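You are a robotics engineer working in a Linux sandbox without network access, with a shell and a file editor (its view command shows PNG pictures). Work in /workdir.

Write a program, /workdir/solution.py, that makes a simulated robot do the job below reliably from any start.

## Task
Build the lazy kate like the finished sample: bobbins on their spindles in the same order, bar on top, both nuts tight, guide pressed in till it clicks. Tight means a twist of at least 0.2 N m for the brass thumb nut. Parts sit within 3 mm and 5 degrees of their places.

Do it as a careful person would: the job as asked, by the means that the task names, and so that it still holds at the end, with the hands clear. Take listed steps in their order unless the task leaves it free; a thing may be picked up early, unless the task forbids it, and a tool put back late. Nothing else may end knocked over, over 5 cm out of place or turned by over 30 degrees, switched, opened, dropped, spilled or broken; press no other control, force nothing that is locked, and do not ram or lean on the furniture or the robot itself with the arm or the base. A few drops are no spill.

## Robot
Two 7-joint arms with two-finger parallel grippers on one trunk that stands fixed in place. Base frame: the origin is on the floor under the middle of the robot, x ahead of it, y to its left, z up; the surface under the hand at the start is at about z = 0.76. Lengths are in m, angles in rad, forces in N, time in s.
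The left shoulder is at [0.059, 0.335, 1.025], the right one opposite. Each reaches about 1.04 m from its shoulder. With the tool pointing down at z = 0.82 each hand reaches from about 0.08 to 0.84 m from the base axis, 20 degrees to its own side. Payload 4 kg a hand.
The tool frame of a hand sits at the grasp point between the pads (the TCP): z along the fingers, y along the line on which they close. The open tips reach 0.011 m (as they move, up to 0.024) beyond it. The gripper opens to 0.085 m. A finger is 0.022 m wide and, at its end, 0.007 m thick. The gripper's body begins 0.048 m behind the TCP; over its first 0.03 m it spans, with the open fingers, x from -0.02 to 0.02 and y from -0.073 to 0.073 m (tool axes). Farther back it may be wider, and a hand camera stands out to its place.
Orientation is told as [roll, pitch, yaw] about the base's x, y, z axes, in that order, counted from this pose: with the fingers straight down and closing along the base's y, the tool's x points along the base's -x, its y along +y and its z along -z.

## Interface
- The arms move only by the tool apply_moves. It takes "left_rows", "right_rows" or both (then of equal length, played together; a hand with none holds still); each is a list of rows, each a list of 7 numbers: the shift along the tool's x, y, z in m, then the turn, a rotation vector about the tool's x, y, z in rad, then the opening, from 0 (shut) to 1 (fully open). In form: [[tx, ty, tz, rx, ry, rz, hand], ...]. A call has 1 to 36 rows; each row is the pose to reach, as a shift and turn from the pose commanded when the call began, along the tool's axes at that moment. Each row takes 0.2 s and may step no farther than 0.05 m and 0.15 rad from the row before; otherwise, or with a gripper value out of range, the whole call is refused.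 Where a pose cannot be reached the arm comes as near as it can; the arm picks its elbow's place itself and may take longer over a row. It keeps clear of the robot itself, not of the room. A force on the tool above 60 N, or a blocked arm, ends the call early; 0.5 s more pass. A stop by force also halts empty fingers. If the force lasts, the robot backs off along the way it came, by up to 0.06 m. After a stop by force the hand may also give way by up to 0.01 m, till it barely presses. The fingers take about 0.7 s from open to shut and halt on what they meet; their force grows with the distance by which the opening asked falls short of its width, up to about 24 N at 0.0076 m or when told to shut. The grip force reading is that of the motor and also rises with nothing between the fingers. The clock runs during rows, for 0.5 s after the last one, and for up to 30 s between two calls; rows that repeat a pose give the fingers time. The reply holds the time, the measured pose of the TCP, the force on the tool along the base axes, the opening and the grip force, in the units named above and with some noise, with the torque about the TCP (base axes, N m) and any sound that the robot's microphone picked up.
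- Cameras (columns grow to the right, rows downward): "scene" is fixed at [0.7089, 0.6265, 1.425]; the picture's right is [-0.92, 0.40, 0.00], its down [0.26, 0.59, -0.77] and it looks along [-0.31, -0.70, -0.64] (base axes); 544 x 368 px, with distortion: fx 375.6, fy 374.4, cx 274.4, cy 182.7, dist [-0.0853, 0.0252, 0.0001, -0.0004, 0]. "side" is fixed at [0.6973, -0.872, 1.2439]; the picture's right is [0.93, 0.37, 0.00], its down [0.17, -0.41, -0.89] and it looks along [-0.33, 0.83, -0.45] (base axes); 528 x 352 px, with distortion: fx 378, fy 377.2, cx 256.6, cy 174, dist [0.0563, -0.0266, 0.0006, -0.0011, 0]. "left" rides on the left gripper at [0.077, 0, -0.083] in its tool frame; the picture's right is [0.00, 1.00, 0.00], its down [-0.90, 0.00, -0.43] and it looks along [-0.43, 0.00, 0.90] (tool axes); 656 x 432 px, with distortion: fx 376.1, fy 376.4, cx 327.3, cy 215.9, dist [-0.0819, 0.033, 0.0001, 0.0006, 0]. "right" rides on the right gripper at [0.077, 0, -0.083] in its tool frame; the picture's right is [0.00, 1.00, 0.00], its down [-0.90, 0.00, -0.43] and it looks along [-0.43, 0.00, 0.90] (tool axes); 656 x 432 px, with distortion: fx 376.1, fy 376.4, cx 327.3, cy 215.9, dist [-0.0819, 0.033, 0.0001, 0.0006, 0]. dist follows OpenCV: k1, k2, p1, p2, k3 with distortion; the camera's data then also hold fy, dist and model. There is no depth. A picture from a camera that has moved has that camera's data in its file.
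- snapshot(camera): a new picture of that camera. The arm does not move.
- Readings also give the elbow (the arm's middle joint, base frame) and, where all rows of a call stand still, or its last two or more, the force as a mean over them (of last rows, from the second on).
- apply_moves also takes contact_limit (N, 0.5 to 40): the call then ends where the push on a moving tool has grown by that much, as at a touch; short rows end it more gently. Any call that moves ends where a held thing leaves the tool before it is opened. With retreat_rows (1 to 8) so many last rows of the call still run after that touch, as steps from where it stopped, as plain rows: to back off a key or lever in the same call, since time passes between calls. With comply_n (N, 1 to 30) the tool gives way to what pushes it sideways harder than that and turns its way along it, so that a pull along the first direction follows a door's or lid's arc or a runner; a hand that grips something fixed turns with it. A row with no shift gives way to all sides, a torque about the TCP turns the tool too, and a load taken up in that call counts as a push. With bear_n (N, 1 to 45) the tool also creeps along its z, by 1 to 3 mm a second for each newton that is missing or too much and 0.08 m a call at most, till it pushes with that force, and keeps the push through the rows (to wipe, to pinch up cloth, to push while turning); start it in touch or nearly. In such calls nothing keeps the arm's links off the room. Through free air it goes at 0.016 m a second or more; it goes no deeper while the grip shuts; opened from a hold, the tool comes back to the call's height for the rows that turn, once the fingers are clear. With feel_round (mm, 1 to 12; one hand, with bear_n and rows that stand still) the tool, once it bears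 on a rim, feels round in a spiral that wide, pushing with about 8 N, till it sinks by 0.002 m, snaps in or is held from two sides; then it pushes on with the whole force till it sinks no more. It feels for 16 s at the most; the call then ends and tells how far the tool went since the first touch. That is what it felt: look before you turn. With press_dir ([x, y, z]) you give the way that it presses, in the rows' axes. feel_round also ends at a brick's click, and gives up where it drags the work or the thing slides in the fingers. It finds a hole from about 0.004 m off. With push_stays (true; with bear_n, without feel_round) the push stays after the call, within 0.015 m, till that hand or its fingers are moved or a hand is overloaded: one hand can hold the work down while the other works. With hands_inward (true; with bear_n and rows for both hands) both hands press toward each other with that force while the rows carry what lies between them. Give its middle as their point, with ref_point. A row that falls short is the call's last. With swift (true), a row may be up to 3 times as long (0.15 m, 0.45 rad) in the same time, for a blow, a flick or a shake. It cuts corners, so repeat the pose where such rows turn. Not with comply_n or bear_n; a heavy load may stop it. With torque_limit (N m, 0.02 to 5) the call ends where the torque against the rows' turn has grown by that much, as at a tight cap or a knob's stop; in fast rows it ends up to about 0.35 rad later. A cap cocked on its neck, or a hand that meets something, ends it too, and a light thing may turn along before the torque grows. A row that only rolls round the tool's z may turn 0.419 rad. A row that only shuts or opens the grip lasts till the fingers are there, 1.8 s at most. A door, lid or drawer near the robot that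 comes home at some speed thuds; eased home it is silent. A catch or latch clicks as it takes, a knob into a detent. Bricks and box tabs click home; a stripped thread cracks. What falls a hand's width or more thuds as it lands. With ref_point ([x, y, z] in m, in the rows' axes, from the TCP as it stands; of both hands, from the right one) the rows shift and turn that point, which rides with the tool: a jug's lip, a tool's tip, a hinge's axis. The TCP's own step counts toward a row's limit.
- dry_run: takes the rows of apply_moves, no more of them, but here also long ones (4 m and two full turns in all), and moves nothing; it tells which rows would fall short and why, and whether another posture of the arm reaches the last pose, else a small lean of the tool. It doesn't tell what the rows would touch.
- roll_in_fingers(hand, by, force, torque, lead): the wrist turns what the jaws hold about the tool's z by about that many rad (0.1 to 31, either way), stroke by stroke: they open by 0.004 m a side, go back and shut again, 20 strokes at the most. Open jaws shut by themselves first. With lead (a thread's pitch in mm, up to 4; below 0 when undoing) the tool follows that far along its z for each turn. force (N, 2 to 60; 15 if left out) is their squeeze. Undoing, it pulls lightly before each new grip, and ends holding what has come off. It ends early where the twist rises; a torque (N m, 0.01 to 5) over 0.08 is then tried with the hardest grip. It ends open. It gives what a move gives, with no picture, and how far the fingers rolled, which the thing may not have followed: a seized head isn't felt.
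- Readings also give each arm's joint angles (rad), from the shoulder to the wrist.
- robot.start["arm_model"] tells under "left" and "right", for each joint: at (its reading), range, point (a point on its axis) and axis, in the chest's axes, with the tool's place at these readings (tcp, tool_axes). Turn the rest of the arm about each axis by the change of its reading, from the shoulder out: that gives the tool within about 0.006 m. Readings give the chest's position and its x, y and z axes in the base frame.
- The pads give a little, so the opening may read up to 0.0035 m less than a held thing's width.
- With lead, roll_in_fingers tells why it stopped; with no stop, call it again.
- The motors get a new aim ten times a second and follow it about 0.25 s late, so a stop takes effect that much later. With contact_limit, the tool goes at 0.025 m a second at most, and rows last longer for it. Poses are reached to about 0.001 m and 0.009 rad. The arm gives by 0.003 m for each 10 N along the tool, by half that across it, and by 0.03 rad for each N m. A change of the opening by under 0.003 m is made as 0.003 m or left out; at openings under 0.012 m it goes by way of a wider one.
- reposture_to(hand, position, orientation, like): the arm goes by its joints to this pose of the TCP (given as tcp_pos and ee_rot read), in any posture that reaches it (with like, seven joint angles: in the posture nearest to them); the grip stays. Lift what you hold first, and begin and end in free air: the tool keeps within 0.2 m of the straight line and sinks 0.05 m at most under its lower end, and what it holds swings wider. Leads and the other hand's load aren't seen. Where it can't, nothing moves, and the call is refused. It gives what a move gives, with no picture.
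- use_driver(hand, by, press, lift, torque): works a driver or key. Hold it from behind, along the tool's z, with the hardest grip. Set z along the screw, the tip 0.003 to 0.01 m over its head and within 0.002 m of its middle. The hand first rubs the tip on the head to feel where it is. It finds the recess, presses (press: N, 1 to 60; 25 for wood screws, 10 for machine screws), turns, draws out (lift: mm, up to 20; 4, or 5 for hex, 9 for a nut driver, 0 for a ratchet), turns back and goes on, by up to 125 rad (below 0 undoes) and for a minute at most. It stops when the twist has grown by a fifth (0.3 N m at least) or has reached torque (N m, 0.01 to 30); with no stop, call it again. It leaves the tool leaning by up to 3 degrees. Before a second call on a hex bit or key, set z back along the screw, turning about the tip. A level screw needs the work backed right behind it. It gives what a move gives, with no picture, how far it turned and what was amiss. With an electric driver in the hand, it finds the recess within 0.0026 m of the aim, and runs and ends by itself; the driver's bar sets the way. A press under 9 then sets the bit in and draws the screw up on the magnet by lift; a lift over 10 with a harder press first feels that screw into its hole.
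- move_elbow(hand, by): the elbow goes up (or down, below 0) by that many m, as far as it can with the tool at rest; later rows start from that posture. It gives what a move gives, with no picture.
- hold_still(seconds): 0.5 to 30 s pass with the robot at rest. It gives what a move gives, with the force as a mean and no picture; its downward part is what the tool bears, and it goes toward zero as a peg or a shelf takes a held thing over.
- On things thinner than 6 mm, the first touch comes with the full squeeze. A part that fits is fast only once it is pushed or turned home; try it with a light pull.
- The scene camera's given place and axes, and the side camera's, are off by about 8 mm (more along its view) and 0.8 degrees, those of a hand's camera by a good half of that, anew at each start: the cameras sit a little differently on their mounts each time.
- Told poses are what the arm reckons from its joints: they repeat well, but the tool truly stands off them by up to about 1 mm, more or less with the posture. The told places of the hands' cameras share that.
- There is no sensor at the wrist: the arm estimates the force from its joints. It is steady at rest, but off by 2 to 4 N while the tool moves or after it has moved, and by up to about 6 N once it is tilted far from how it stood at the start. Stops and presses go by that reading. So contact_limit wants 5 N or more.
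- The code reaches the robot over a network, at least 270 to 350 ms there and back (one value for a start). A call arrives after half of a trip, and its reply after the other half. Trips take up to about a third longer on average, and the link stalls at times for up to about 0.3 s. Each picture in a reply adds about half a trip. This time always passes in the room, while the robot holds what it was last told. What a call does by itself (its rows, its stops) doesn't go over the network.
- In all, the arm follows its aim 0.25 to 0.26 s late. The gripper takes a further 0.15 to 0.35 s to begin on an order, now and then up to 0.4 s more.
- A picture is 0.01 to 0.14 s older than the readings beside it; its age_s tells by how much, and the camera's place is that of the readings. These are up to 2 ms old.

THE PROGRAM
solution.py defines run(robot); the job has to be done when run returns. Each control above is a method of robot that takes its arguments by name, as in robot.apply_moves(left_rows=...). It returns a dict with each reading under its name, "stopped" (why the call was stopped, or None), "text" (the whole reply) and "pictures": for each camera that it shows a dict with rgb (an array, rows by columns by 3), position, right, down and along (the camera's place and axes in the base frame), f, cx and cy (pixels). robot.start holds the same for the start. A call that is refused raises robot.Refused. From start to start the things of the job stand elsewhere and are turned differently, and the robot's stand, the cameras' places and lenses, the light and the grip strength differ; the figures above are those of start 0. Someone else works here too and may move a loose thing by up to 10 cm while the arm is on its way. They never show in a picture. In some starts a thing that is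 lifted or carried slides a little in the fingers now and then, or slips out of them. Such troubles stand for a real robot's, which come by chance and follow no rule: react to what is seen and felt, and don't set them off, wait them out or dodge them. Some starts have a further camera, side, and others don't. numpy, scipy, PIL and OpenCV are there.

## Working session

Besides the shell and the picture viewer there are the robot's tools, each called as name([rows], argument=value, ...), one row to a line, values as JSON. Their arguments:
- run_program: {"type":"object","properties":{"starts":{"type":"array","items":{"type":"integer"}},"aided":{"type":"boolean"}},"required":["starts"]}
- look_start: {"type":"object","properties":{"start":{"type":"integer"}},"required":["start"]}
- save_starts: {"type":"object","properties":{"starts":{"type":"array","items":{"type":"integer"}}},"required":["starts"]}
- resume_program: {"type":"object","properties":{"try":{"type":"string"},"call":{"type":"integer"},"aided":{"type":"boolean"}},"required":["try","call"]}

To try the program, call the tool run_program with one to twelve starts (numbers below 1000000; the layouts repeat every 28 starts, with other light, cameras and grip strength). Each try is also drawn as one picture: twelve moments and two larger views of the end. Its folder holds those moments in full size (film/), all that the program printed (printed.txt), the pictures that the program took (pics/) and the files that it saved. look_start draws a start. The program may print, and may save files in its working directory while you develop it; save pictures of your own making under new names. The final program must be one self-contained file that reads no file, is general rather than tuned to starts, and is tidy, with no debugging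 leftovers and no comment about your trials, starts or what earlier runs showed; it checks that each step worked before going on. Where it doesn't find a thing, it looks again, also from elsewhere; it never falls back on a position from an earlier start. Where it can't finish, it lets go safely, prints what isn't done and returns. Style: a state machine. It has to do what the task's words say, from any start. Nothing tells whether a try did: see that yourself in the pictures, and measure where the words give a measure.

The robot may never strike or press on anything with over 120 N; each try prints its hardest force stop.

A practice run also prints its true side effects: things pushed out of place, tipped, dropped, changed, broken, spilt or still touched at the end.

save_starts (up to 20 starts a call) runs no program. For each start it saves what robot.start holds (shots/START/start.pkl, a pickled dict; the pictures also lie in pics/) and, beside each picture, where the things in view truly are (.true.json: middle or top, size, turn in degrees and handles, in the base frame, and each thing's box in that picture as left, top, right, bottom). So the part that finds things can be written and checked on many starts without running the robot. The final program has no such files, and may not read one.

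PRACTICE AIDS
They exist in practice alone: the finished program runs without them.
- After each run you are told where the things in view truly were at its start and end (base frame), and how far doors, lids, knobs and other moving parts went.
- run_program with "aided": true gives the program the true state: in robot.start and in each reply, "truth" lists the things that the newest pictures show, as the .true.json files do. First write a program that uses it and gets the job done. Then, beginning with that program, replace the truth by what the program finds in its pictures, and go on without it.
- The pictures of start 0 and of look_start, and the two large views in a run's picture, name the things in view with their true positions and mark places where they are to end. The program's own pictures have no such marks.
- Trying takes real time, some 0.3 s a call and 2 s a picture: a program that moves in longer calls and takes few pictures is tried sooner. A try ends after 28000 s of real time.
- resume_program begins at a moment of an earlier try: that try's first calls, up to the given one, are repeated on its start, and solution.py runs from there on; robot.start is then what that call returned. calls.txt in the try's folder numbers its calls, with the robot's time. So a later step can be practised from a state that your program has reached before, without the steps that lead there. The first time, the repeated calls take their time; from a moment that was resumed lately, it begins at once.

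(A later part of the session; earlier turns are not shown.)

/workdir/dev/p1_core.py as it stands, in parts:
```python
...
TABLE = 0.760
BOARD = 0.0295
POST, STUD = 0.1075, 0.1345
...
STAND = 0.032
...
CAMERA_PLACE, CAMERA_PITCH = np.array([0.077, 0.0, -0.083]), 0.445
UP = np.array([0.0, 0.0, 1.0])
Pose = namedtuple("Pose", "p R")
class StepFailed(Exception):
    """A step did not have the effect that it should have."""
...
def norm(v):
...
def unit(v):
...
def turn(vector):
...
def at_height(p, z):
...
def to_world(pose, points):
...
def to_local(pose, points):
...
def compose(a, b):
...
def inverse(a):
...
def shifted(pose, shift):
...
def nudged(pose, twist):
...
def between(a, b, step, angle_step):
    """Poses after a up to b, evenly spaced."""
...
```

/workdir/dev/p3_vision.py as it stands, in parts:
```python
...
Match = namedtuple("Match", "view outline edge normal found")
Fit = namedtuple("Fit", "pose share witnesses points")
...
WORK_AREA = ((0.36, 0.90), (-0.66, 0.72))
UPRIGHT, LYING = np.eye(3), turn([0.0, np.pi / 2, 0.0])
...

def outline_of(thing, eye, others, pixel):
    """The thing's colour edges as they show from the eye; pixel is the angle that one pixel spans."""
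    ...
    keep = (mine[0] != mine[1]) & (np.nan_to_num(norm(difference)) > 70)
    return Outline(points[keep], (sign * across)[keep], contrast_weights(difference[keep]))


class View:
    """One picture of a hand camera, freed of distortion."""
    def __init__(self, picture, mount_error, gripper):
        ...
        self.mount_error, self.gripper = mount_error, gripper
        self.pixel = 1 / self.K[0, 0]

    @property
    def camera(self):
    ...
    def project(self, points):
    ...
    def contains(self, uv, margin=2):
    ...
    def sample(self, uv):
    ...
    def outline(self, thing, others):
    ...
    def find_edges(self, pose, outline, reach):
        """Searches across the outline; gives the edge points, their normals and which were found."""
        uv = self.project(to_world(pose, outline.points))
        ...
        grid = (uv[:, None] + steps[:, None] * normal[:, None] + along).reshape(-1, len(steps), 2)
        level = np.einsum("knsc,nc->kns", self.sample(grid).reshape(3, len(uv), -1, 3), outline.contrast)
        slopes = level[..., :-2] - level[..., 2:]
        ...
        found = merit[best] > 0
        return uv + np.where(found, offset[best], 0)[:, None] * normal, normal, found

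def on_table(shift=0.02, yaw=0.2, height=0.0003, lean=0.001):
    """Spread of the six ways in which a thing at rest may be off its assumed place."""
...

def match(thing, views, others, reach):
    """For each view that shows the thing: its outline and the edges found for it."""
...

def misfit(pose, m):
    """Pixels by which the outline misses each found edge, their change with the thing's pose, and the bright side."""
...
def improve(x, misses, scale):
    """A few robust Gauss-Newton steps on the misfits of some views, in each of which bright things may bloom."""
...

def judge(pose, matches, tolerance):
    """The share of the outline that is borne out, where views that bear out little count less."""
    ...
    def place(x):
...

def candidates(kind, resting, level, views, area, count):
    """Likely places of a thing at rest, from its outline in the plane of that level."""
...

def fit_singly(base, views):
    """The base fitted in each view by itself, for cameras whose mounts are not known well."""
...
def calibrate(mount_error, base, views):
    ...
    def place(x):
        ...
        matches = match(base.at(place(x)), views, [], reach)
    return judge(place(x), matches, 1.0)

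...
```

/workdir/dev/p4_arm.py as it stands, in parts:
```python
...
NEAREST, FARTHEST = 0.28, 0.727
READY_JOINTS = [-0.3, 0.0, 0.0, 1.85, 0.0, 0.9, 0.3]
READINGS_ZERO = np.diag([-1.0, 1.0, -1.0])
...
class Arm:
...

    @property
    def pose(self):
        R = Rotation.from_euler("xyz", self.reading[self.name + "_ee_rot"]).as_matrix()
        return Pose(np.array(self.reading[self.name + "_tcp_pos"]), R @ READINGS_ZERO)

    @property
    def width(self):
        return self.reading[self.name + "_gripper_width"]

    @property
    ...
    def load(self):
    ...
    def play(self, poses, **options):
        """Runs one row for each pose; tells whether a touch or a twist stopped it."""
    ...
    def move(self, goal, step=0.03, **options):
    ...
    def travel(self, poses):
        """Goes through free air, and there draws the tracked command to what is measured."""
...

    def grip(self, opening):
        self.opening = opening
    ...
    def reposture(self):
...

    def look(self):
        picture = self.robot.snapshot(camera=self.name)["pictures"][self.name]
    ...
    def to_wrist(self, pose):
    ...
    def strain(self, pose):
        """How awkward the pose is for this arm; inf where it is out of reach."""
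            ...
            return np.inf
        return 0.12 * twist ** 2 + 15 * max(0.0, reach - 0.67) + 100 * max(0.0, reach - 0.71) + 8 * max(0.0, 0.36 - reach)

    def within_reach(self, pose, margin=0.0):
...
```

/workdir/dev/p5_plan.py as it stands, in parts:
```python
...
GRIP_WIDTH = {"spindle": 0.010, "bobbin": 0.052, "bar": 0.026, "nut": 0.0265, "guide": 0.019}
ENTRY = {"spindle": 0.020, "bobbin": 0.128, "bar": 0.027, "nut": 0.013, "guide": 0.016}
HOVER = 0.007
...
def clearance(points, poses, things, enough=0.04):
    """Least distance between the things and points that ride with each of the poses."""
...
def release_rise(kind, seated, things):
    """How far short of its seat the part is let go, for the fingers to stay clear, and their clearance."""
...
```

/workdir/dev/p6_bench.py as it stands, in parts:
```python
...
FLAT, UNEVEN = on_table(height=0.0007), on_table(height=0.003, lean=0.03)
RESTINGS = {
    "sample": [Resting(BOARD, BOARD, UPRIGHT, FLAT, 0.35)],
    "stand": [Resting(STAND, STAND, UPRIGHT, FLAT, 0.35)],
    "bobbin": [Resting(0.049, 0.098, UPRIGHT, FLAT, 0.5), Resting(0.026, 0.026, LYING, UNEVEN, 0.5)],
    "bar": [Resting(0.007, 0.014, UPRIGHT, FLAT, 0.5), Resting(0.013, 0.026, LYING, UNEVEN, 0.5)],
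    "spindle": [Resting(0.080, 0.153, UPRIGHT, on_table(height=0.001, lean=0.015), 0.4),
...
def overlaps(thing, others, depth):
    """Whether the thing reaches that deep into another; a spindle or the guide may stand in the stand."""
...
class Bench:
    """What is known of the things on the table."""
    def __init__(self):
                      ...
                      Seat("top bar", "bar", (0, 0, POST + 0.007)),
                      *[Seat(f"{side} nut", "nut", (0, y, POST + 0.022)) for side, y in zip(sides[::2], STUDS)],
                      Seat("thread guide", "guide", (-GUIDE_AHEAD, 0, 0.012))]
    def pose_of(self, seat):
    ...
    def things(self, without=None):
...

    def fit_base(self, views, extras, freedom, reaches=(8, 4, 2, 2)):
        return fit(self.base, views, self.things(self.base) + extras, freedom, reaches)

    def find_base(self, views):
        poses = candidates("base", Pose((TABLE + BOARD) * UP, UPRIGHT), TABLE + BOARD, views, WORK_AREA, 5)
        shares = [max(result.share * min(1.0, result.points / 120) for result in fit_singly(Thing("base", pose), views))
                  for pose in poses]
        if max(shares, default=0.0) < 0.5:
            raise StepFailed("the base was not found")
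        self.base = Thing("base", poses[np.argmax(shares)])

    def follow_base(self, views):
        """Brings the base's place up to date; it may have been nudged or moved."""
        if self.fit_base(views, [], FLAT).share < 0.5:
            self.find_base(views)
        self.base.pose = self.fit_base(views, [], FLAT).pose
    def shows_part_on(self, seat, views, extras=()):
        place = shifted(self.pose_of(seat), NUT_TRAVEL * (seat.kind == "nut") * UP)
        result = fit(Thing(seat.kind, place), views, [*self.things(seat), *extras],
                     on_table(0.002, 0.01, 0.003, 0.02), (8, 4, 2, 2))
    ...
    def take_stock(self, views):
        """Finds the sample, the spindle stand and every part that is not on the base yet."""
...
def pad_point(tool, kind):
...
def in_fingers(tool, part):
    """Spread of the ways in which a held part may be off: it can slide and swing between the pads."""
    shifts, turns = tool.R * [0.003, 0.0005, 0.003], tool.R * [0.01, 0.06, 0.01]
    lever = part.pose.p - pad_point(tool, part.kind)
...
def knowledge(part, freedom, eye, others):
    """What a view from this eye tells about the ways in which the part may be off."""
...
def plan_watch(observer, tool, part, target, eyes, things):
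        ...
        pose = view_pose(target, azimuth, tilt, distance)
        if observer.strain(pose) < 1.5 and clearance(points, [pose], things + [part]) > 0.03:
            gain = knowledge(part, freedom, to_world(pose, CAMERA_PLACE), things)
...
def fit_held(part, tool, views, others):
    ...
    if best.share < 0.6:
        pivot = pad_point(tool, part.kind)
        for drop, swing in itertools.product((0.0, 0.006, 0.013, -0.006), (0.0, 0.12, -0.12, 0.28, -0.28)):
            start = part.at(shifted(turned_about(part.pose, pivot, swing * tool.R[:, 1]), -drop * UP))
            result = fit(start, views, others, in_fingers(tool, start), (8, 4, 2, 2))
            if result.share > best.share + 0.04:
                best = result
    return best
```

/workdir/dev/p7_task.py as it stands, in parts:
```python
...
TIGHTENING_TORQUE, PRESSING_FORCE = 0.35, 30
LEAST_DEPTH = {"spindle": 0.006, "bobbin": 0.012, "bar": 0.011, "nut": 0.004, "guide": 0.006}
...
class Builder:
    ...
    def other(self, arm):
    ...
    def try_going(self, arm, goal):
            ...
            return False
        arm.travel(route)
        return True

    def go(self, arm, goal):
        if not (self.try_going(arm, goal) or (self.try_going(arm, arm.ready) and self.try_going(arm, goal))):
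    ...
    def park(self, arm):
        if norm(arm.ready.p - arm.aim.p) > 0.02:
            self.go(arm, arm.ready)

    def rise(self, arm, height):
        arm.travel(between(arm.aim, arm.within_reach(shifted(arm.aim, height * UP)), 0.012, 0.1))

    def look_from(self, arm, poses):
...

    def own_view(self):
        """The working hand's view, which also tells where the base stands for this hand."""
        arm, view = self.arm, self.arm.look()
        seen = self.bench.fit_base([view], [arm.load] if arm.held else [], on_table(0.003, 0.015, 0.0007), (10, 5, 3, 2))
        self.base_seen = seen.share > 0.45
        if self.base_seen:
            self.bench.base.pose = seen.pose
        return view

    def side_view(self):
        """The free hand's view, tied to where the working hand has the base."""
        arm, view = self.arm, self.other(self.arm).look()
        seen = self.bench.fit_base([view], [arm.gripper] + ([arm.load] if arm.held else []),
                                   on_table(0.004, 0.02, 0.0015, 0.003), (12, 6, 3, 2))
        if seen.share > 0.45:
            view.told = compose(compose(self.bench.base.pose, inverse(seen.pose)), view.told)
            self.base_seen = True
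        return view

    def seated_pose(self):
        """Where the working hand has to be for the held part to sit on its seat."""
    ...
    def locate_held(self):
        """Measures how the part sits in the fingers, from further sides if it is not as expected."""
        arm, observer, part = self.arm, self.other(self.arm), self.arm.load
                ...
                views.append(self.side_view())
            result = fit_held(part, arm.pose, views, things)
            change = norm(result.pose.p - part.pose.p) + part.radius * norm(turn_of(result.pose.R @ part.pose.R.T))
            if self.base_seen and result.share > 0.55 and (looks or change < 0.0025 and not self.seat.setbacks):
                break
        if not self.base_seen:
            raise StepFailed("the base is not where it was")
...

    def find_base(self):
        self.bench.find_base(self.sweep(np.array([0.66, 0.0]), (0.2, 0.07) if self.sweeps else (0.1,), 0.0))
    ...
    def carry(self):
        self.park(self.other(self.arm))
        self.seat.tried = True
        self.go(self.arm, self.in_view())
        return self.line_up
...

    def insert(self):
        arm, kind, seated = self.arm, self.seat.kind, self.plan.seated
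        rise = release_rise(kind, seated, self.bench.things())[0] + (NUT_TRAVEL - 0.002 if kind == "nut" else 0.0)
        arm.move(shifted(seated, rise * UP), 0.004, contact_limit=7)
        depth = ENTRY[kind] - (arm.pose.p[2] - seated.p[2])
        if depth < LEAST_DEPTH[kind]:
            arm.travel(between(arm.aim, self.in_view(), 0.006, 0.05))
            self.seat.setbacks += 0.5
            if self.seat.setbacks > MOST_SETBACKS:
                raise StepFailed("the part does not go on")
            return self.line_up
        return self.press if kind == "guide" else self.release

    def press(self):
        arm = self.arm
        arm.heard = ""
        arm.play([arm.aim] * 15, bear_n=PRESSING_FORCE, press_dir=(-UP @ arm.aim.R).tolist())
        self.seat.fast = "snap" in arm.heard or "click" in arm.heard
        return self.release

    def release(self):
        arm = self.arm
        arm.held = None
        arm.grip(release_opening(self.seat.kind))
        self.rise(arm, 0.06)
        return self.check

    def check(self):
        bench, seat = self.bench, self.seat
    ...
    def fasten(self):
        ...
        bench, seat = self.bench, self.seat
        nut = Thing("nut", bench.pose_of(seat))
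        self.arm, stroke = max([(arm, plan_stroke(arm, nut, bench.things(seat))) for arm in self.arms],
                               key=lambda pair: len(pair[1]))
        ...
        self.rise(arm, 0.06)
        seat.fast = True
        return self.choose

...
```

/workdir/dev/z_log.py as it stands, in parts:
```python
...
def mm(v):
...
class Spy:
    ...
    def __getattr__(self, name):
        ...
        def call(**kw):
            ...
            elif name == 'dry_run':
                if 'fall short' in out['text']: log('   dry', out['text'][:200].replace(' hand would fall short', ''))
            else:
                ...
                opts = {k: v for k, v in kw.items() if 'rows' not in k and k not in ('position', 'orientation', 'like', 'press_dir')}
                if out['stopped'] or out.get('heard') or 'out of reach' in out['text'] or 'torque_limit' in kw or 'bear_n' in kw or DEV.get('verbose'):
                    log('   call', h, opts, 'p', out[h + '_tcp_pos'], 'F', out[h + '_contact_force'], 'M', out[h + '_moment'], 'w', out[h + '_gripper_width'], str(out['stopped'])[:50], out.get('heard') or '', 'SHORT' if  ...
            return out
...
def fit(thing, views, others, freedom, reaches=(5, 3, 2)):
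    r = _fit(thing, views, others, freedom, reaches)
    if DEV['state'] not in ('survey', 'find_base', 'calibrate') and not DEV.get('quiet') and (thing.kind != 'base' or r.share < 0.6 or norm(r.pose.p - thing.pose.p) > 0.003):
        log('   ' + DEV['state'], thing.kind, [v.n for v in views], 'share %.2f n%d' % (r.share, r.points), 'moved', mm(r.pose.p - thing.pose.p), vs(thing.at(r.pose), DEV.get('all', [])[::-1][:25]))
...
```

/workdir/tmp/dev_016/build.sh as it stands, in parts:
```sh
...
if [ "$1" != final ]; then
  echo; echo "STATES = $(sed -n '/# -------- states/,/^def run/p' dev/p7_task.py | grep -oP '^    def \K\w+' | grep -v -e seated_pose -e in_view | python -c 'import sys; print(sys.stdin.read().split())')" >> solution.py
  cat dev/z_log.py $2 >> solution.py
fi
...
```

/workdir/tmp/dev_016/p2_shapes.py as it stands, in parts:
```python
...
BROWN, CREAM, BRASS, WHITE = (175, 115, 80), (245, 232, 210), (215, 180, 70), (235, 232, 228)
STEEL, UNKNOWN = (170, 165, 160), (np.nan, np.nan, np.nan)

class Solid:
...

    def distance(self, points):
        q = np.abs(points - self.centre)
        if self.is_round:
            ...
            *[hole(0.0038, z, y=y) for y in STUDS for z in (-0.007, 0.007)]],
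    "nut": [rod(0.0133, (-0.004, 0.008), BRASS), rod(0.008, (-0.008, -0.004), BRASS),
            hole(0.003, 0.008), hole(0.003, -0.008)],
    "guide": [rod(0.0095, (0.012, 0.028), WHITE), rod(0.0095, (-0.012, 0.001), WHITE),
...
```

```bash
cd /workdir && python - <<'EOF'
exec(open('/workdir/tmp/ed.py').read())
sub('p2_shapes.py', '''STEEL, UNKNOWN = (170, 165, 160), (np.nan, np.nan, np.nan)''', '''STEEL, DULL_BRASS, UNKNOWN = (170, 165, 160), (145, 110, 40), (np.nan, np.nan, np.nan)''')
sub('p2_shapes.py', '''    "nut": [rod(0.0133, (-0.004, 0.008), BRASS), rod(0.008, (-0.008, -0.004), BRASS),
            hole(0.003, 0.008), hole(0.003, -0.008)],''', '''    "nut": [rod(0.0133, (0.0078, 0.008), BRASS), rod(0.0133, (-0.004, 0.0078), DULL_BRASS),
            rod(0.008, (-0.008, -0.004), DULL_BRASS), hole(0.003, 0.008), hole(0.003, -0.008)],''')
sub('p2_shapes.py', '''    def distance(self, points):
        q = np.abs(points - self.centre)''', '''    def moved(self, shift):
        return Solid(self.centre - self.half + shift, self.centre + self.half + shift, self.colour, self.is_round)

    def distance(self, points):
        q = np.abs(points - self.centre)''')

sub('p4_arm.py', '''        return 0.12 * twist ** 2 + 15 * max(0.0, reach - 0.67) + 100 * max(0.0, reach - 0.71) + 8 * max(0.0, 0.36 - reach)
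''', '''        near_trunk = max(0.0, 0.4 - reach) + max(0.0, 0.3 - norm((self.shoulder + self.to_wrist(pose))[:2]))
        return 0.12 * twist ** 2 + 15 * max(0.0, reach - 0.67) + 100 * max(0.0, reach - 0.71) + 12 * near_trunk
''')
sub('p4_arm.py', '''READY_JOINTS = [-0.3, 0.0, 0.0, 1.85, 0.0, 0.9, 0.3]''', '''READY_JOINTS = [-0.3, -0.08, 0.1, 1.86, -0.2, 0.96, 0.55]''')
sub('p4_arm.py', '''    def look(self):''', '''    @property
    def is_contorted(self):
        return np.abs(np.subtract(self.reading[self.name + "_joint angles"], READY_JOINTS)).max() > 0.9

    def keep_elbow_up(self):
        if self.reading[self.name + "_elbow"][2] < 1.15 and norm(self.to_wrist(self.aim)) < 0.62:
            self.reading = self.robot.move_elbow(hand=self.name, by=0.2)

    def look(self):''')

sub('p6_bench.py', '''(0, y, POST + 0.022))''', '''(0, y, POST + 0.022 + NUT_TRAVEL))''')
sub('p6_bench.py', '''        place = shifted(self.pose_of(seat), NUT_TRAVEL * (seat.kind == "nut") * UP)
''', '''        place = self.pose_of(seat)
''')
between_marks('p6_bench.py', '    def fit_base(', '    def find_base', '''    def fit_base(self, views, extras, freedom, reaches=(8, 4, 2, 2)):
        """Fits the base together with all that is built on it."""
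        built = [solid.moved(seat.place.p) for seat in self.seats if seat.filled for solid in SHAPES[seat.kind]]
        whole = Thing("base", self.base.pose, self.base.solids + built)
        return fit(whole, views, self.fixtures + self.loose + extras, freedom, reaches)

    def glimpse_base(self, view, extras, freedom):
        """Where one view has the base, if it shows enough of it near its known place."""
        for reaches, least_share in (((5, 3, 2), 0.6), ((12, 7, 3, 2), 0.65)):
            seen = self.fit_base([view], extras, freedom, reaches)
            if seen.share > least_share and seen.points >= 40:
                return seen.pose
        return None

''')
sub('p5_plan.py', '"nut": 0.013, "guide"', '"nut": 0.007, "guide"')
between_marks('p6_bench.py', '        if observer.strain(pose) < 1.5 and', '            doubt =', '''        eye = to_world(pose, CAMERA_PLACE)
        is_new = all(norm(unit(eye - target) - unit(used - target)) > 0.4 for used in eyes)
        if is_new and observer.strain(pose) < 2.0 and clearance(points, [pose], things + [part]) > 0.03:
            gain = knowledge(part, freedom, eye, things)
''')
sub('p6_bench.py', '''            if result.share > best.share + 0.04:
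                best = result
    return best''', '''            if result.share > max(best.share, least_share):
                best = result
    return best''')
sub('p6_bench.py', '''        pivot = pad_point(tool, part.kind)
''', '''        pivot, least_share = pad_point(tool, part.kind), best.share + 0.12
''')

sub('p7_task.py', '''        arm.travel(route)
        return True
''', '''        arm.travel(route)
        arm.keep_elbow_up()
        return True
''')
sub('p7_task.py', '''            self.go(arm, arm.ready)

''', '''            self.go(arm, arm.ready)
            if arm.is_contorted:
                arm.reposture()

''')
between_marks('p7_task.py', '    def own_view(', '    def seated_pose', '''    def own_view(self):
        """The working hand's view, which also tells where the base stands for this hand."""
        arm, view = self.arm, self.arm.look()
        seen = self.bench.glimpse_base(view, [arm.load] if arm.held else [], on_table(0.002, 0.006, 0.0007))
        self.base_seen = seen is not None
        if seen:
            self.bench.base.pose = seen
        return view

    def side_view(self):
        """The free hand's view, tied to where the working hand has the base."""
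        arm, view = self.arm, self.other(self.arm).look()
        seen = self.bench.glimpse_base(view, [arm.gripper] + ([arm.load] if arm.held else []),
                                       on_table(0.003, 0.01, 0.0015, 0.003))
        if seen:
            view.told = compose(compose(self.bench.base.pose, inverse(seen)), view.told)
            self.base_seen = True
        return view

''')
between_marks('p7_task.py', '            change = norm(result.pose.p', '        if not self.base_seen', '''            if looks and self.base_seen and result.share > 0.55:
                break
''')
sub('p7_task.py', '''            result = fit_held(part, arm.pose, views, things)
            if looks and self.base_seen and result.share > 0.55:
                break
''', '''            if looks:
                result = fit_held(part, arm.pose, views, things)
                if self.base_seen and result.share > 0.55:
                    break
''')
sub('p7_task.py', '''from further sides if it is not as expected''', '''as its own hand and, from two or three sides, the free one see it''')
sub('p7_task.py', '''        self.seat.tried = True
''', '''        self.seat.tried = True
''')
between_marks('p7_task.py', '    def insert(', '    def release', '''    def insert(self):
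        arm, kind, seated = self.arm, self.seat.kind, self.plan.seated
        rise = release_rise(kind, seated, self.bench.things())[0] - 0.002 * (kind == "nut")

        def is_on():
            return ENTRY[kind] - (arm.pose.p[2] - seated.p[2]) > LEAST_DEPTH[kind]

        arm.move(shifted(seated, rise * UP), 0.004, contact_limit=7)
        if not is_on() and self.seat.setbacks:
            arm.bear_down(10, feel_round=4)
            if is_on():
                arm.move(Pose(at_height(arm.aim.p, seated.p[2] + rise), arm.aim.R), 0.004, contact_limit=7)
        if not is_on():
            arm.travel(between(arm.aim, self.in_view(), 0.006, 0.05))
            self.seat.setbacks += 0.5
            if self.seat.setbacks % 2 == 0:
                raise StepFailed("the part does not go on")
            return self.line_up
        return self.press if kind == "guide" else self.release

    def press(self):
        arm = self.arm
        arm.heard = ""
        arm.bear_down(PRESSING_FORCE)
        self.seat.fast = "snap" in arm.heard or "click" in arm.heard
        return self.release

''')
sub('p4_arm.py', '''    def grip(self, opening):''', '''    def bear_down(self, force, **options):
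        self.play([self.aim] * 15, bear_n=force, press_dir=(-UP @ self.aim.R).tolist(), **options)

    def grip(self, opening):''')
sub('p7_task.py', '''        nut = Thing("nut", bench.pose_of(seat))
''', '''        nut = Thing("nut", shifted(bench.pose_of(seat), -NUT_TRAVEL * UP))
''')
sub('p7_task.py', '''        seat.fast = True
        return self.choose''', '''        seat.fast, seat.place = True, shifted(seat.place, -NUT_TRAVEL * UP)
        return self.choose''')
sub('z_log.py', "or norm(r.pose.p - thing.pose.p) > 0.003)", "or r.points < 40 or norm(r.pose.p - thing.pose.p) > 0.003)")
sub('z_log.py', "if 'fall short' in out['text']: log('   dry', out['text'][:200].replace(' hand would fall short', ''))", "if 'fall short' in out['text']: log('   dry', out['text'][:5], out['text'].split('(', 1)[1][:90].replace(' (1 is at the shoulder)', ''))")
sub('z_log.py', "or 'torque_limit' in kw or", "or name in ('move_elbow', 'reposture_to') and DEV['calls'] > 5 or")
sub('z_log.py', "log('   call', h, opts,", "log('   call' if name == 'apply_moves' else '   ' + name, h, opts,")
sub('z_log.py', "str(out['stopped'])[:50]", "(str(out['stopped'])[:18] + str(out['stopped'])[28:60] if out['stopped'] else '') + (' TEXT ' + out['text'][:400] if 'feel_round' in kw else '')")
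EOF
cat > tmp/t5.py <<'EOF'
exec(open('/workdir/dev/lib.py').read())
def bench_of(v):
    b=Bench(); b.base=v.things[0]
    for t in v.things[1:]:
        s=[s for s in b.seats if s.kind==t.kind and norm((b.pose_of(s).p-t.pose.p))<0.007]
        if s: s[0].filled=True; s[0].place=Pose(to_local(b.base.pose,t.pose.p),UPRIGHT)
        else: b.loose.append(t)
    return b
for ns in ((19,20),(25,26),(34,35,36),(40,41,42),(46,47,48),(52,53),(57,58,59),(63,64),(68,69),(71,72,73),(74,75,76),(77,78,79),(80,81,82)):
    V=[snap('018_start28',n) for n in ns]; own=V[0]; g,load=hands_of(own)[own.hand]; b=bench_of(own); line=str(ns)
    s=b.fit_base([own],[load],on_table(0.002,0.006,0.0007),(5,3,2)); line+=' own %.2f/%d %s'%(s.share,s.points,mm(s.pose.p-[0.6345,-0.06,0.7895])); b.base.pose=s.pose
    for v in V[1:]:
        a=b.fit_base([v],[g,load],on_table(0.003,0.01,0.0015,0.003),(5,3,2)); line+=' side %.2f/%d %s'%(a.share,a.points,mm(a.pose.p-s.pose.p)); v.told=compose(compose(s.pose,inverse(a.pose)),v.told)
    r=fit_held(load,g.pose,V,b.things()+[g])
    t=min([c for v in V for c in tru(v.truth,load.kind)],key=lambda c:norm(c-r.pose.p))
    print(line,'|',load.kind,'%.2f'%r.share,'err',mm(r.pose.p-t),'tilt %.1f'%np.degrees(np.arccos(abs(r.pose.R[2,2]))))
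EOF
python tmp/t5.py
```

```text
(19, 20) own 0.98/59 (2.7,1.4,-0.2) side 0.84/264 (-2.0,-0.6,0.1) | spindle 0.95 err (0.4,2.2,1.4) tilt 0.4
(25, 26) own 0.93/185 (1.8,2.4,0.5) side 0.80/228 (-0.8,-2.1,-0.3) | spindle 0.90 err (0.3,1.3,-0.8) tilt 1.0
(34, 35, 36) own 0.89/74 (1.1,0.6,0.3) side 0.81/327 (0.2,0.7,0.6) side 0.91/186 (-0.2,-0.0,-3.5) | spindle 0.74 err (0.2,0.0,0.7) tilt 0.7
(40, 41, 42) own 0.97/35 (1.4,2.7,0.2) side 0.77/201 (-0.4,-1.8,-1.1) side 0.85/80 (-0.6,-1.8,-0.2) | bobbin 0.67 err (1.7,1.9,-3.0) tilt 1.1
(46, 47, 48) own 0.86/100 (0.9,0.8,-1.0) side 0.94/198 (0.5,0.1,-1.3) side 0.81/248 (0.9,0.7,-0.7) | bobbin 0.75 err (0.2,-0.3,0.0) tilt 0.5
(52, 53) own 0.98/41 (1.0,0.9,-0.8) side 0.84/203 (0.2,-0.0,-1.8) | bobbin 0.80 err (-0.3,0.4,0.2) tilt 0.3
(57, 58, 59) own 0.96/52 (2.2,1.5,0.3) side 0.84/122 (-1.3,-1.8,0.0) side 0.88/101 (-1.0,-0.7,-0.4) | bar 0.74 err (1.4,0.9,0.7) tilt 0.3
(63, 64) own 0.77/180 (0.9,0.6,-0.3) side 0.64/174 (0.8,-0.8,-0.7) | nut 0.82 err (0.2,0.0,0.9) tilt 0.2
(68, 69) own 0.83/129 (1.2,1.1,0.4) side 0.68/276 (-0.6,0.3,-2.9) | nut 0.95 err (0.3,0.7,0.3) tilt 1.1
(71, 72, 73) own 0.85/72 (1.1,1.1,-0.4) side 0.66/252 (-0.1,0.5,-1.7) side 0.82/55 (-0.3,1.7,-1.1) | nut 0.70 err (0.2,-0.7,-0.3) tilt 8.1
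(74, 75, 76) own 0.86/66 (1.2,1.3,-0.2) side 0.63/92 (-1.0,1.2,-2.1) side 0.62/301 (-0.9,0.7,2.1) | nut 0.76 err (0.2,0.6,1.3) tilt 0.5
(77, 78, 79) own 0.70/74 (1.0,0.7,-0.8) side 0.72/116 (-1.0,0.9,-1.3) side 0.72/116 (-1.0,1.2,-1.1) | nut 0.88 err (0.1,0.8,-0.0) tilt 11.4
(80, 81, 82) own 0.91/70 (1.0,1.1,-0.9) side 0.70/92 (-1.3,0.9,-0.5) side 0.85/149 (-0.9,1.0,-1.3) | nut 0.81 err (0.7,0.2,-0.2) tilt 3.0
```

```bash
cd /workdir && cat tmp/f.py; (python tmp/f.py 0 > tmp/o0 &  python tmp/f.py 1 > tmp/o1; wait); cat tmp/o0 tmp/o1
```

```text
exec(open('/workdir/dev/lib.py').read())
import cProfile,pstats
E=pickle.load(open('tmp/cal.pkl','rb'))
NAMES = dict(base='lazy kate base', sample='finished sample', stand='spindle stand', spindle='wooden spindle', bobbin='bobbin', bar='top bar', nut='thumb nut', guide='thread guide')
def one(run):
    V,T,err=load_run(run); t0=time.process_time()
    b=Bench(); b.find_base([v for v in V if 'calib' not in v.name][:8]); t1=time.process_time()
    for h in err: err[h][:]=E[run][0][h]
    b.base.pose=Pose(*E[run][1]); b.take_stock(V); line=run[-3:]
    for t in b.things()[1:]:
        p=t.pose.p-(np.array([0.0215,0,-0.0645]) if t.kind=='sample' else 0.016*UP if t.kind=='stand' else 0)
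        line+=' %s %.1f'%(t.kind[:3],1000*min(norm(p-c) for c in tru(T,NAMES[t.kind])))
    print(line,len(b.loose),[len(b.parts_for(s)) for s in b.seats[3:6]],'%.1f+%.1fs'%(t1-t0,time.process_time()-t1),flush=True)
if sys.argv[1]=='p':
    cProfile.run('one(RUNS[0])','/tmp/prof'); pstats.Stats('/tmp/prof').sort_stats('cumtime').print_stats(16)
else:
    for run in RUNS[int(sys.argv[1])::2]: one(run)
113 sam 1.2 sta 1.4 bob 1.7 bob 1.8 bob 1.4 bar 0.8 spi 1.6 spi 0.8 spi 0.7 nut 1.4 nut 1.2 gui 1.0 10 [1, 1, 1] 1.9+10.9s
116 sam 0.4 sta 1.4 bob 0.7 bob 1.4 bob 1.7 bar 0.5 spi 1.0 spi 0.9 spi 0.9 nut 0.5 nut 0.6 gui 1.2 10 [1, 1, 1] 2.0+10.1s
119 sam 0.5 sta 1.4 bob 1.3 bob 1.0 bob 1.4 bar 0.9 spi 0.5 spi 1.5 spi 1.1 nut 1.2 nut 0.8 gui 1.6 10 [1, 1, 1] 1.3+10.8s
122 sam 1.7 sta 3.0 bob 0.8 bob 2.0 bob 2.6 bar 2.0 spi 1.8 spi 2.8 spi 4.4 nut 1.1 nut 0.7 gui 3.6 10 [1, 1, 1] 1.8+11.7s
126 sam 0.8 sta 1.8 bob 1.9 bob 1.4 bob 1.3 bar 2.0 spi 1.2 spi 210.8 spi 208.1 nut 1.1 nut 2.4 gui 6.2 10 [1, 1, 1] 1.9+13.8s
130 sam 1.8 sta 1.0 bob 4.9 bob 1.6 bob 1.4 bar 1.4 spi 1.2 spi 0.8 spi 0.9 nut 1.5 nut 1.5 gui 1.4 10 [1, 1, 1] 1.9+12.5s
114 sam 1.5 sta 0.8 bob 1.5 bob 1.3 bob 0.6 bar 1.2 spi 1.3 spi 0.5 spi 1.3 nut 1.5 nut 1.4 gui 0.4 10 [1, 1, 1] 1.8+9.7s
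117 sam 0.6 sta 1.1 bob 1.5 bob 1.6 bob 0.6 bar 0.9 spi 1.6 spi 1.9 spi 1.5 nut 0.7 nut 0.4 gui 1.8 10 [1, 1, 1] 1.9+12.0s
120 sam 1.0 sta 1.6 bob 1.7 bob 0.8 bob 1.0 bar 0.3 spi 0.4 spi 0.9 spi 0.9 nut 0.8 nut 0.9 gui 0.7 10 [1, 1, 1] 1.5+10.2s
124 sam 1.4 sta 1.4 bob 1.5 bob 0.8 bob 1.6 bar 1.6 spi 2.0 spi 1.7 spi 1.9 nut 1.0 nut 1.1 gui 1.1 10 [1, 1, 1] 1.7+10.6s
128 sam 1.0 sta 0.9 bob 0.7 bob 1.3 bob 1.0 bar 0.5 spi 1.2 spi 4.8 spi 318.8 nut 1.0 nut 0.5 gui 2.3 10 [1, 1, 1] 1.7+13.7s
139 sam 3.0 sta 1.0 bob 1.1 bob 0.4 bob 1.2 bar 0.7 spi 1.6 spi 1.1 spi 1.6 nut 0.7 nut 3.5 gui 1.6 10 [1, 1, 1] 1.9+13.3s
```

```bash
cd /workdir && python - <<'EOF'
exec(open('/workdir/tmp/ed.py').read())
between_marks('p3_vision.py', 'def match(', 'def misfit', '''def outlines(thing, views, others):
    """The views that show the thing, each with its outline."""
    shown = []
    for view in views:
        offset = to_local(view.camera, thing.pose.p)
        if offset[2] > 0.02 and view.contains(view.project(thing.pose.p), -thing.radius / view.pixel / norm(offset)):
            shown.append((view, view.outline(thing, others)))
    return [(view, outline) for view, outline in shown if len(outline.points) >= 8]


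def match(thing, views, others, reach):
    return [view.find_edges(thing.pose, outline, reach) for view, outline in outlines(thing, views, others)]


''')
sub('p3_vision.py', '''        """Searches across the outline; gives the edge points, their normals and which were found."""''', '''        """Searches across the outline for the nearest strong edges of the right contrast."""''')
sub('p3_vision.py', '''        return uv + np.where(found, offset[best], 0)[:, None] * normal, normal, found''', '''        return Match(self, outline, uv + np.where(found, offset[best], 0)[:, None] * normal, normal, found)''')
between_marks('p3_vision.py', 'def judge(', 'def candidates', '''def judge(pose, matches, misfits):
    """The share of the outline that is borne out, where views that bear out little count less."""
    good = np.array([(np.abs(miss) < 1.2).sum() for miss, _, _ in misfits])
    points = np.array([len(m.found) for m in matches])
    witness = good > 0.45 * points
    weight = np.where(witness | (len(matches) < 3), 1.0, 0.5)
    return Fit(pose, weight @ good / max(30, weight @ points), int(witness.sum()), points.sum())


def fit(thing, views, others, freedom, reaches=(6, 4, 3, 2)):
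    """Moves the thing's outline onto the pictures' edges, along the columns of freedom and by each view's slack."""
    shown = outlines(thing, views, others)
    common = np.hstack([freedom, np.zeros((6, 3 * len(shown)))])
    ways = {view: common.copy() for view, _ in shown}
    for i, view in enumerate(ways if len(shown) > 1 else ()):
        ways[view][:3, 6 + 3 * i:9 + 3 * i] = view.slack * np.eye(3)

    def place(x, way=common):
        return nudged(thing.pose, way @ x)

    def misses(x):
        for m in matches:
            miss, change, bright = misfit(place(x, ways[m.view]), m)
            yield miss, change @ ways[m.view], bright

    x = drawn_at = np.zeros(common.shape[1])
    for reach in reaches:
        if norm(common @ (x - drawn_at) * [1, 1, 1, 0.1, 0.1, 0.1]) > 0.003:
            shown, drawn_at = outlines(thing.at(place(x)), ways, others), x
        matches = [view.find_edges(place(x, ways[view]), outline, reach) for view, outline in shown]
        if sum(m.found.sum() for m in matches) < 8:
            return Fit(thing.pose, 0.0, 0, sum(len(m.found) for m in matches))
        x = improve(x, misses, 0.6 * reach)
    return judge(place(x), matches, misses(x))


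''')
sub('p3_vision.py', 'return judge(place(x), matches, 1.0)', 'return judge(place(x), matches, misses(x))')
sub('p3_vision.py', '''        self.pixel = 1 / self.K[0, 0]
''', '''        self.pixel, self.slack = 1 / self.K[0, 0], 0.001
''')
sub('p7_task.py', '''            view.told = compose(compose(self.bench.base.pose, inverse(seen)), view.told)
''', '''            view.told, view.slack = compose(compose(self.bench.base.pose, inverse(seen)), view.told), 0.0003
''')
sub('p6_bench.py', 'tool.R * [0.003, 0.0005, 0.003]', 'tool.R * [0.003, 0.001, 0.003]')
EOF
sed -i 's/v.told=compose(compose(s.pose,inverse(a.pose)),v.told)/v.told=compose(compose(s.pose,inverse(a.pose)),v.told); v.slack=0.0003/' tmp/t5.py
python tmp/t5.py | sed 's/side [^|]*|/|/'; (python tmp/f.py 0 > tmp/o0 &  python tmp/f.py 1 > tmp/o1; wait); cat tmp/o0 tmp/o1
```

```text
(19, 20) own 0.98/59 (2.7,1.4,-0.2) | spindle 0.95 err (0.7,2.1,1.2) tilt 0.4
(25, 26) own 0.93/185 (1.8,2.4,0.5) | spindle 0.88 err (0.9,2.1,0.9) tilt 0.8
(34, 35, 36) own 0.89/74 (1.1,0.6,0.3) | spindle 0.68 err (0.3,0.0,0.5) tilt 0.8
(40, 41, 42) own 0.97/35 (1.4,2.7,0.2) | bobbin 0.86 err (2.1,2.3,-0.4) tilt 0.4
(46, 47, 48) own 0.86/100 (0.9,0.8,-1.0) | bobbin 0.75 err (-1.0,0.4,1.1) tilt 0.6
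(52, 53) own 0.98/41 (1.0,0.9,-0.8) | bobbin 0.70 err (-0.6,0.5,0.5) tilt 0.5
(57, 58, 59) own 0.96/52 (2.2,1.5,0.3) | bar 0.74 err (1.6,1.2,0.1) tilt 0.4
(63, 64) own 0.77/180 (0.9,0.6,-0.3) | nut 0.83 err (0.2,-0.7,0.4) tilt 0.2
(68, 69) own 0.83/129 (1.2,1.1,0.4) | nut 0.96 err (0.3,0.7,0.3) tilt 1.1
(71, 72, 73) own 0.85/72 (1.1,1.1,-0.4) | nut 0.66 err (0.3,0.2,0.5) tilt 9.5
(74, 75, 76) own 0.86/66 (1.2,1.3,-0.2) | nut 0.77 err (0.2,1.2,1.2) tilt 1.8
(77, 78, 79) own 0.70/74 (1.0,0.7,-0.8) | nut 0.85 err (0.4,0.3,-0.7) tilt 11.3
(80, 81, 82) own 0.91/70 (1.0,1.1,-0.9) | nut 0.80 err (1.1,0.4,-0.8) tilt 2.2
113 sam 0.8 sta 1.6 bob 1.9 bob 1.3 bob 0.9 bar 1.6 spi 1.2 spi 1.4 spi 0.7 nut 0.9 nut 1.1 gui 1.4 10 [1, 1, 1] 2.0+10.5s
116 sam 0.6 sta 1.3 bob 0.9 bob 1.2 bob 1.1 bar 1.2 spi 1.1 spi 1.7 spi 1.0 nut 0.3 nut 0.6 gui 1.7 10 [1, 1, 1] 1.9+10.6s
119 sam 0.5 sta 1.4 bob 1.2 bob 1.0 bob 1.2 bar 1.9 spi 1.1 spi 1.3 spi 0.9 nut 0.8 nut 0.5 gui 1.9 10 [1, 1, 1] 1.4+11.0s
122 sam 1.9 sta 1.4 bob 1.8 bob 1.0 bob 2.4 bar 2.0 spi 1.9 spi 1.5 spi 1.5 nut 1.3 nut 0.6 gui 3.2 10 [1, 1, 1] 1.5+10.7s
126 sam 0.5 sta 0.8 bob 1.0 bob 1.0 bob 1.1 bar 1.3 spi 1.5 spi 208.0 spi 310.0 nut 1.0 nut 0.7 gui 4.5 10 [1, 1, 1] 1.9+12.5s
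130 sam 1.9 sta 0.5 bob 2.1 bob 1.4 bob 0.8 bar 1.3 spi 0.4 spi 0.5 spi 0.7 nut 0.8 nut 0.9 gui 1.1 10 [1, 1, 1] 1.8+11.6s
114 sam 1.0 sta 0.8 bob 1.3 bob 0.7 bob 0.6 bar 1.2 spi 1.0 spi 0.6 spi 0.8 nut 0.9 nut 1.0 gui 0.8 10 [1, 1, 1] 1.2+9.3s
117 sam 0.5 sta 1.0 bob 1.4 bob 1.7 bob 0.7 bar 2.4 spi 1.7 spi 0.7 spi 1.4 nut 0.7 nut 0.5 gui 2.4 10 [1, 1, 1] 1.6+12.2s
120 sam 0.8 sta 0.5 bob 0.6 bob 0.5 bob 0.9 bar 1.5 spi 0.4 spi 1.6 spi 0.8 nut 0.6 nut 0.8 gui 1.6 10 [1, 1, 1] 1.6+10.4s
124 sam 1.5 sta 1.5 bob 1.5 bob 0.4 bob 1.6 bar 2.4 spi 1.1 spi 1.2 spi 1.4 nut 0.7 nut 0.8 gui 1.1 10 [1, 1, 1] 1.8+8.4s
128 sam 1.2 sta 0.9 bob 0.9 bob 1.0 bob 1.6 bar 1.4 spi 1.0 spi 218.2 spi 221.1 nut 0.8 nut 0.5 gui 2.4 10 [1, 1, 1] 1.8+13.4s
139 sam 2.1 sta 0.8 bob 0.8 bob 0.5 bob 1.6 bar 1.7 spi 1.3 spi 0.9 spi 1.5 nut 0.3 nut 1.9 gui 1.5 10 [1, 1, 1] 1.4+11.5s
```

```bash
cd /workdir && cat > tmp/t6.py <<'EOF'
exec(open('/workdir/dev/lib.py').read())
E=pickle.load(open('tmp/cal.pkl','rb'))
ims=[]
for run in ('013_start126','013_start128'):
    V,T,err=load_run(run)
    for h in err: err[h][:]=E[run][0][h]
    b=Bench(); b.base=Thing('base',Pose(*E[run][1])); b.take_stock(V)
    known=[t for t in b.things() if t.kind!='spindle']
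    S=[Thing('spindle',Pose(c,UPRIGHT)) for c in tru(T,'wooden spindle')]
    for s in S:
        r=fit(s,V,known,RESTINGS['spindle'][0].freedom); ms=match(s.at(r.pose),V,known,2)
        print(run,'%.2f'%r.share,r.witnesses,mm(r.pose.p-s.pose.p),[(m.view.name[:3],int(m.found.sum()),len(m.found)) for m in ms])
    print([(mm(t.pose.p),round(fit(t,V,known,UNEVEN).share,2)) for t in b.loose if t.kind=='spindle'])
    vs=[v for v in V if v.contains(v.project(S[1].pose.p),20)]
    ims+=[overlay(v,S,known,1.5,(S[1].pose.p,(440,400))) for v in vs[:4]]
save(grid(ims,4))
EOF
python tmp/t6.py
```

```text
013_start126 0.58 2 (0.2,-1.3,-0.0) [('001', 32, 53), ('015', 5, 11)]
013_start126 0.26 0 (-0.0,-1.2,-0.1) [('001', 20, 52), ('003', 0, 13), ('015', 7, 19)]
013_start126 0.48 1 (0.1,-1.3,-0.2) [('001', 23, 52), ('003', 20, 33), ('005', 2, 12), ('007', 1, 9), ('015', 10, 27)]
[('(725.1,438.6,840.5)', np.float64(0.59)), ('(762.3,140.6,794.4)', np.float64(0.98)), ('(763.0,35.9,793.1)', np.float64(0.91))]
013_start128 0.33 0 (-0.9,-4.2,0.5) [('001', 31, 54), ('003', 7, 27)]
013_start128 0.57 1 (1.9,4.3,-0.3) [('001', 27, 54), ('003', 42, 55), ('015', 3, 16)]
013_start128 0.57 2 (-0.1,1.0,-0.2) [('001', 31, 52), ('003', 47, 54), ('004', 0, 15), ('005', 2, 15), ('011', 8, 28), ('014', 0, 12), ('015', 12, 32)]
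[('(714.9,251.9,839.8)', np.float64(0.58)), ('(661.5,45.4,790.4)', np.float64(0.97)), ('(761.8,39.8,794.6)', np.float64(0.97))]
```

View /workdir/tmp/m.png

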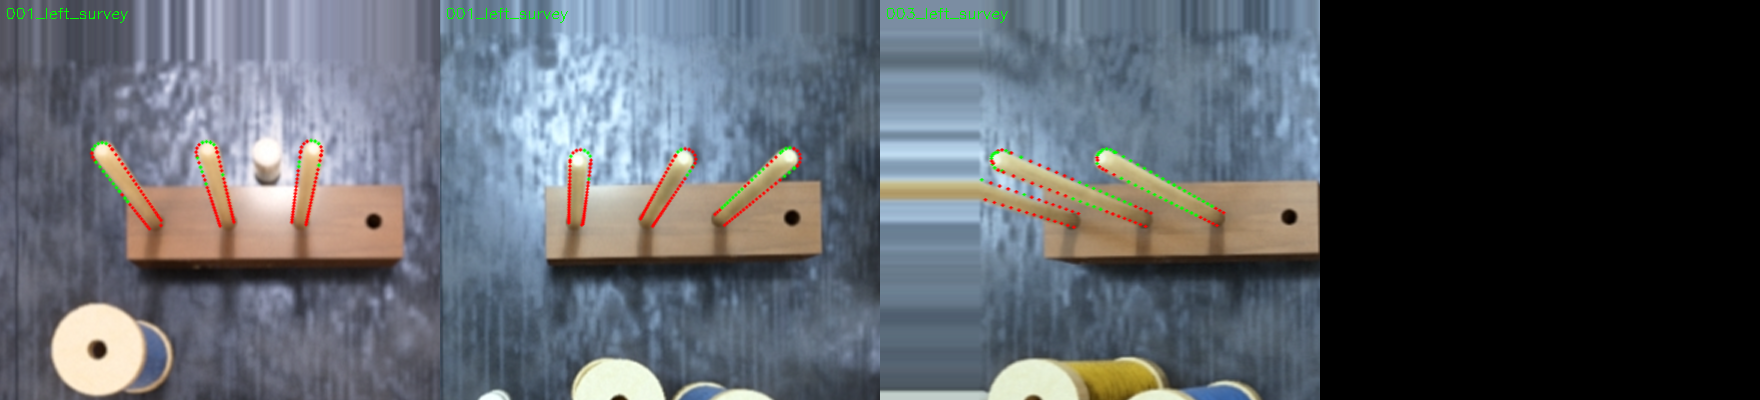

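```bash
cd /workdir && cat > tmp/ev.py <<'EOF'
exec(open('/workdir/dev/lib.py').read())
exec(open('/workdir/tmp/variant.py').read())
E=pickle.load(open('tmp/cal.pkl','rb'))
NAMES = dict(base='lazy kate base', sample='finished sample', stand='spindle stand', spindle='wooden spindle', bobbin='bobbin', bar='top bar', nut='thumb nut', guide='thread guide')
def true_things(T):
    out=[]
    for k,n in NAMES.items():
        for t in T:
            if n in t['name'] and not any(o.kind==k and norm(o.c-t['centre'])<0.01 for o in out):
                c=np.array(t['centre']); R=turn(np.radians(t['yaw']+90)*UP)
                if t.get('tilt',0)>20: continue
                p=at_height(c+R@[0.0215,0,0],TABLE+BOARD) if k in('base','sample') else at_height(c,TABLE+STAND) if k=='stand' else c
                o=Thing(k,Pose(p,R)); o.c=c; out.append(o)
    return out
if __name__=='__main__':
  good={}; bad={}; errs={}
  for run in RUNS[int(sys.argv[1])::2]:
    V,T,err=load_run(run)
    for h in err: err[h][:]=E[run][0][h]
    TT=true_things(T); base=TT[0]
    for t in TT[1:]:
        r=fit(t,V,[o for o in TT if o is not t],RESTINGS[t.kind][0].freedom); good.setdefault(t.kind,[]).append(r.share); errs.setdefault(t.kind,[]).append(norm(r.pose.p-t.pose.p))
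    area=(base.pose.p[0] + np.array([-0.27, 0.2]), WORK_AREA[1])
    for k in ('spindle','nut','guide','bobbin','bar'):
        for i,rs in enumerate(RESTINGS[k]):
            for pose in candidates(k,Pose((TABLE+rs.height)*UP,rs.axes),TABLE+rs.outline_height,V,area,4):
                if not overlaps(Thing(k,pose),TT,0.002) and all(norm(pose.p-t.pose.p)>0.02 for t in TT):
                    r=fit(Thing(k,pose),V,TT,rs.freedom); bad.setdefault((k,i),[]).append(r.share*(r.witnesses>=2))
  pickle.dump((good,bad,errs),open('tmp/ev%s.pkl'%sys.argv[1],'wb'))
EOF
cat > tmp/ev.sh <<'EOF'
cd /workdir; python tmp/ev.py 0 & python tmp/ev.py 1; wait
python - <<'E2'
import pickle,numpy as np
A=[pickle.load(open('/workdir/tmp/ev%d.pkl'%i,'rb')) for i in (0,1)]
m=lambda j,k:np.array(A[0][j].get(k,[])+A[1][j].get(k,[]))
print(' | '.join('%s %.2f/%.2f/%.2f e%.1f'%(k[:3],m(0,k).min(),np.percentile(m(0,k),15),m(0,k).mean(),1000*m(2,k).mean()) for k in A[0][0]))
print('   false',' | '.join('%s%d %s'%(k[0][:3],k[1],np.sort(m(1,k))[::-1][:3].round(2)) for k in sorted({*A[0][1],*A[1][1]})))
E2
EOF
echo "" > tmp/variant.py; time bash tmp/ev.sh
cat > tmp/variant.py <<'EOF'
MIX=(0.0,0.9); GAIN=(0.7,1.5)
def contrast_weights(d,k=0.5): return unit(d-k*d.mean(-1,keepdims=True))
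import inspect
_src=open('/workdir/dev/p3_vision.py').read()
exec(_src[_src.index('def outline_of'):_src.index('class View')].replace('contrast_weights(difference[keep])','difference[keep]'))
def find_edges(self, pose, outline, reach):
    uv = self.project(to_world(pose, outline.points))
    normal = unit((outline.outward @ self.camera.R)[:, :2])
    steps = np.arange(-reach - 1.0, reach + 1.1, 0.5)
    along = np.array([-1.5, 0.0, 1.5])[:, None, None, None] * (normal[:, ::-1] * [1, -1])[:, None]
    grid = (uv[:, None] + steps[:, None] * normal[:, None] + along).reshape(-1, len(steps), 2)
    rgb=self.sample(grid).reshape(3, len(uv), -1, 3)
    sl=[]
    for k,g in zip(MIX,GAIN):
        level = np.einsum("knsc,nc->kns", rgb, g*contrast_weights(outline.contrast,k))
        sl.append(level[..., :-2] - level[..., 2:])
    slopes=np.maximum(*sl)
    slope = slopes.mean(0)
    a, b, c = slope[:, :-2], slope[:, 1:-1], slope[:, 2:]
    offset = steps[2:-2] + 0.25 * (a - c) / np.minimum(a - 2 * b + c, -1e-6)
    straight = slopes.min(0)[:, 1:-1] > 0.45 * b
    merit = np.where((b >= a) & (b > c) & straight & (b > 7), b, 0) * np.exp(-(steps[2:-2] / (reach + 1)) ** 2)
    best = np.arange(len(uv)), merit.argmax(1)
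    found = merit[best] > 0
    return Match(self, outline, uv + np.where(found, offset[best], 0)[:, None] * normal, normal, found)
View.find_edges=find_edges
_cand=_src[_src.index('def candidates'):_src.index('def fit_singly')]
EOF
cp tmp/variant.py tmp/var1.py; sed -i 's/^MIX=.*/MIX=(0.5,1.0); GAIN=(1.0,1.3)/' tmp/variant.py; bash tmp/ev.sh;  sed -i 's/^MIX=.*/MIX=(0.8,0.8); GAIN=(1.2,1.2)/' tmp/variant.py; bash tmp/ev.sh
```

```text
sam 0.65/0.70/0.75 e1.1 | sta 0.87/0.92/0.94 e1.1 | spi 0.21/0.57/0.66 e1.4 | bob 0.84/0.89/0.92 e1.1 | bar 0.74/0.79/0.84 e1.6 | nut 0.91/0.92/0.94 e0.8 | gui 0.55/0.76/0.81 e1.8
   false bob0 [0.] | gui0 [0.5 0.  0. ] | gui1 [0. 0. 0.] | gui2 [0.59 0.42 0.  ] | nut0 [0.] | spi0 [0. 0. 0.] | spi1 [0.55 0.5  0.49]
sam 0.79/0.79/0.82 e1.1 | sta 0.90/0.94/0.96 e1.1 | spi 0.40/0.58/0.68 e1.3 | bob 0.86/0.92/0.94 e1.1 | bar 0.83/0.87/0.91 e1.8 | nut 0.93/0.94/0.95 e0.8 | gui 0.72/0.85/0.88 e1.9
   false bob0 [0.] | gui0 [0.41 0.   0.  ] | gui1 [0. 0. 0.] | gui2 [0.69 0.42 0.  ] | nut0 [0.] | spi0 [0. 0. 0.] | spi1 [0.53 0.5  0.5 ]
sam 0.72/0.73/0.79 e1.0 | sta 0.88/0.93/0.95 e1.1 | spi 0.32/0.57/0.68 e1.2 | bob 0.84/0.90/0.93 e1.1 | bar 0.76/0.82/0.87 e1.7 | nut 0.93/0.94/0.95 e0.8 | gui 0.57/0.77/0.83 e2.0
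   false bob0 [0.] | gui0 [0. 0. 0.] | gui1 [0. 0. 0.] | gui2 [0.67 0.42 0.  ] | nut0 [0.] | spi0 [0. 0. 0.] | spi1 [0.51 0.48 0.48]
real	0m53.682s
user	1m40.896s
sys	0m2.341s
```

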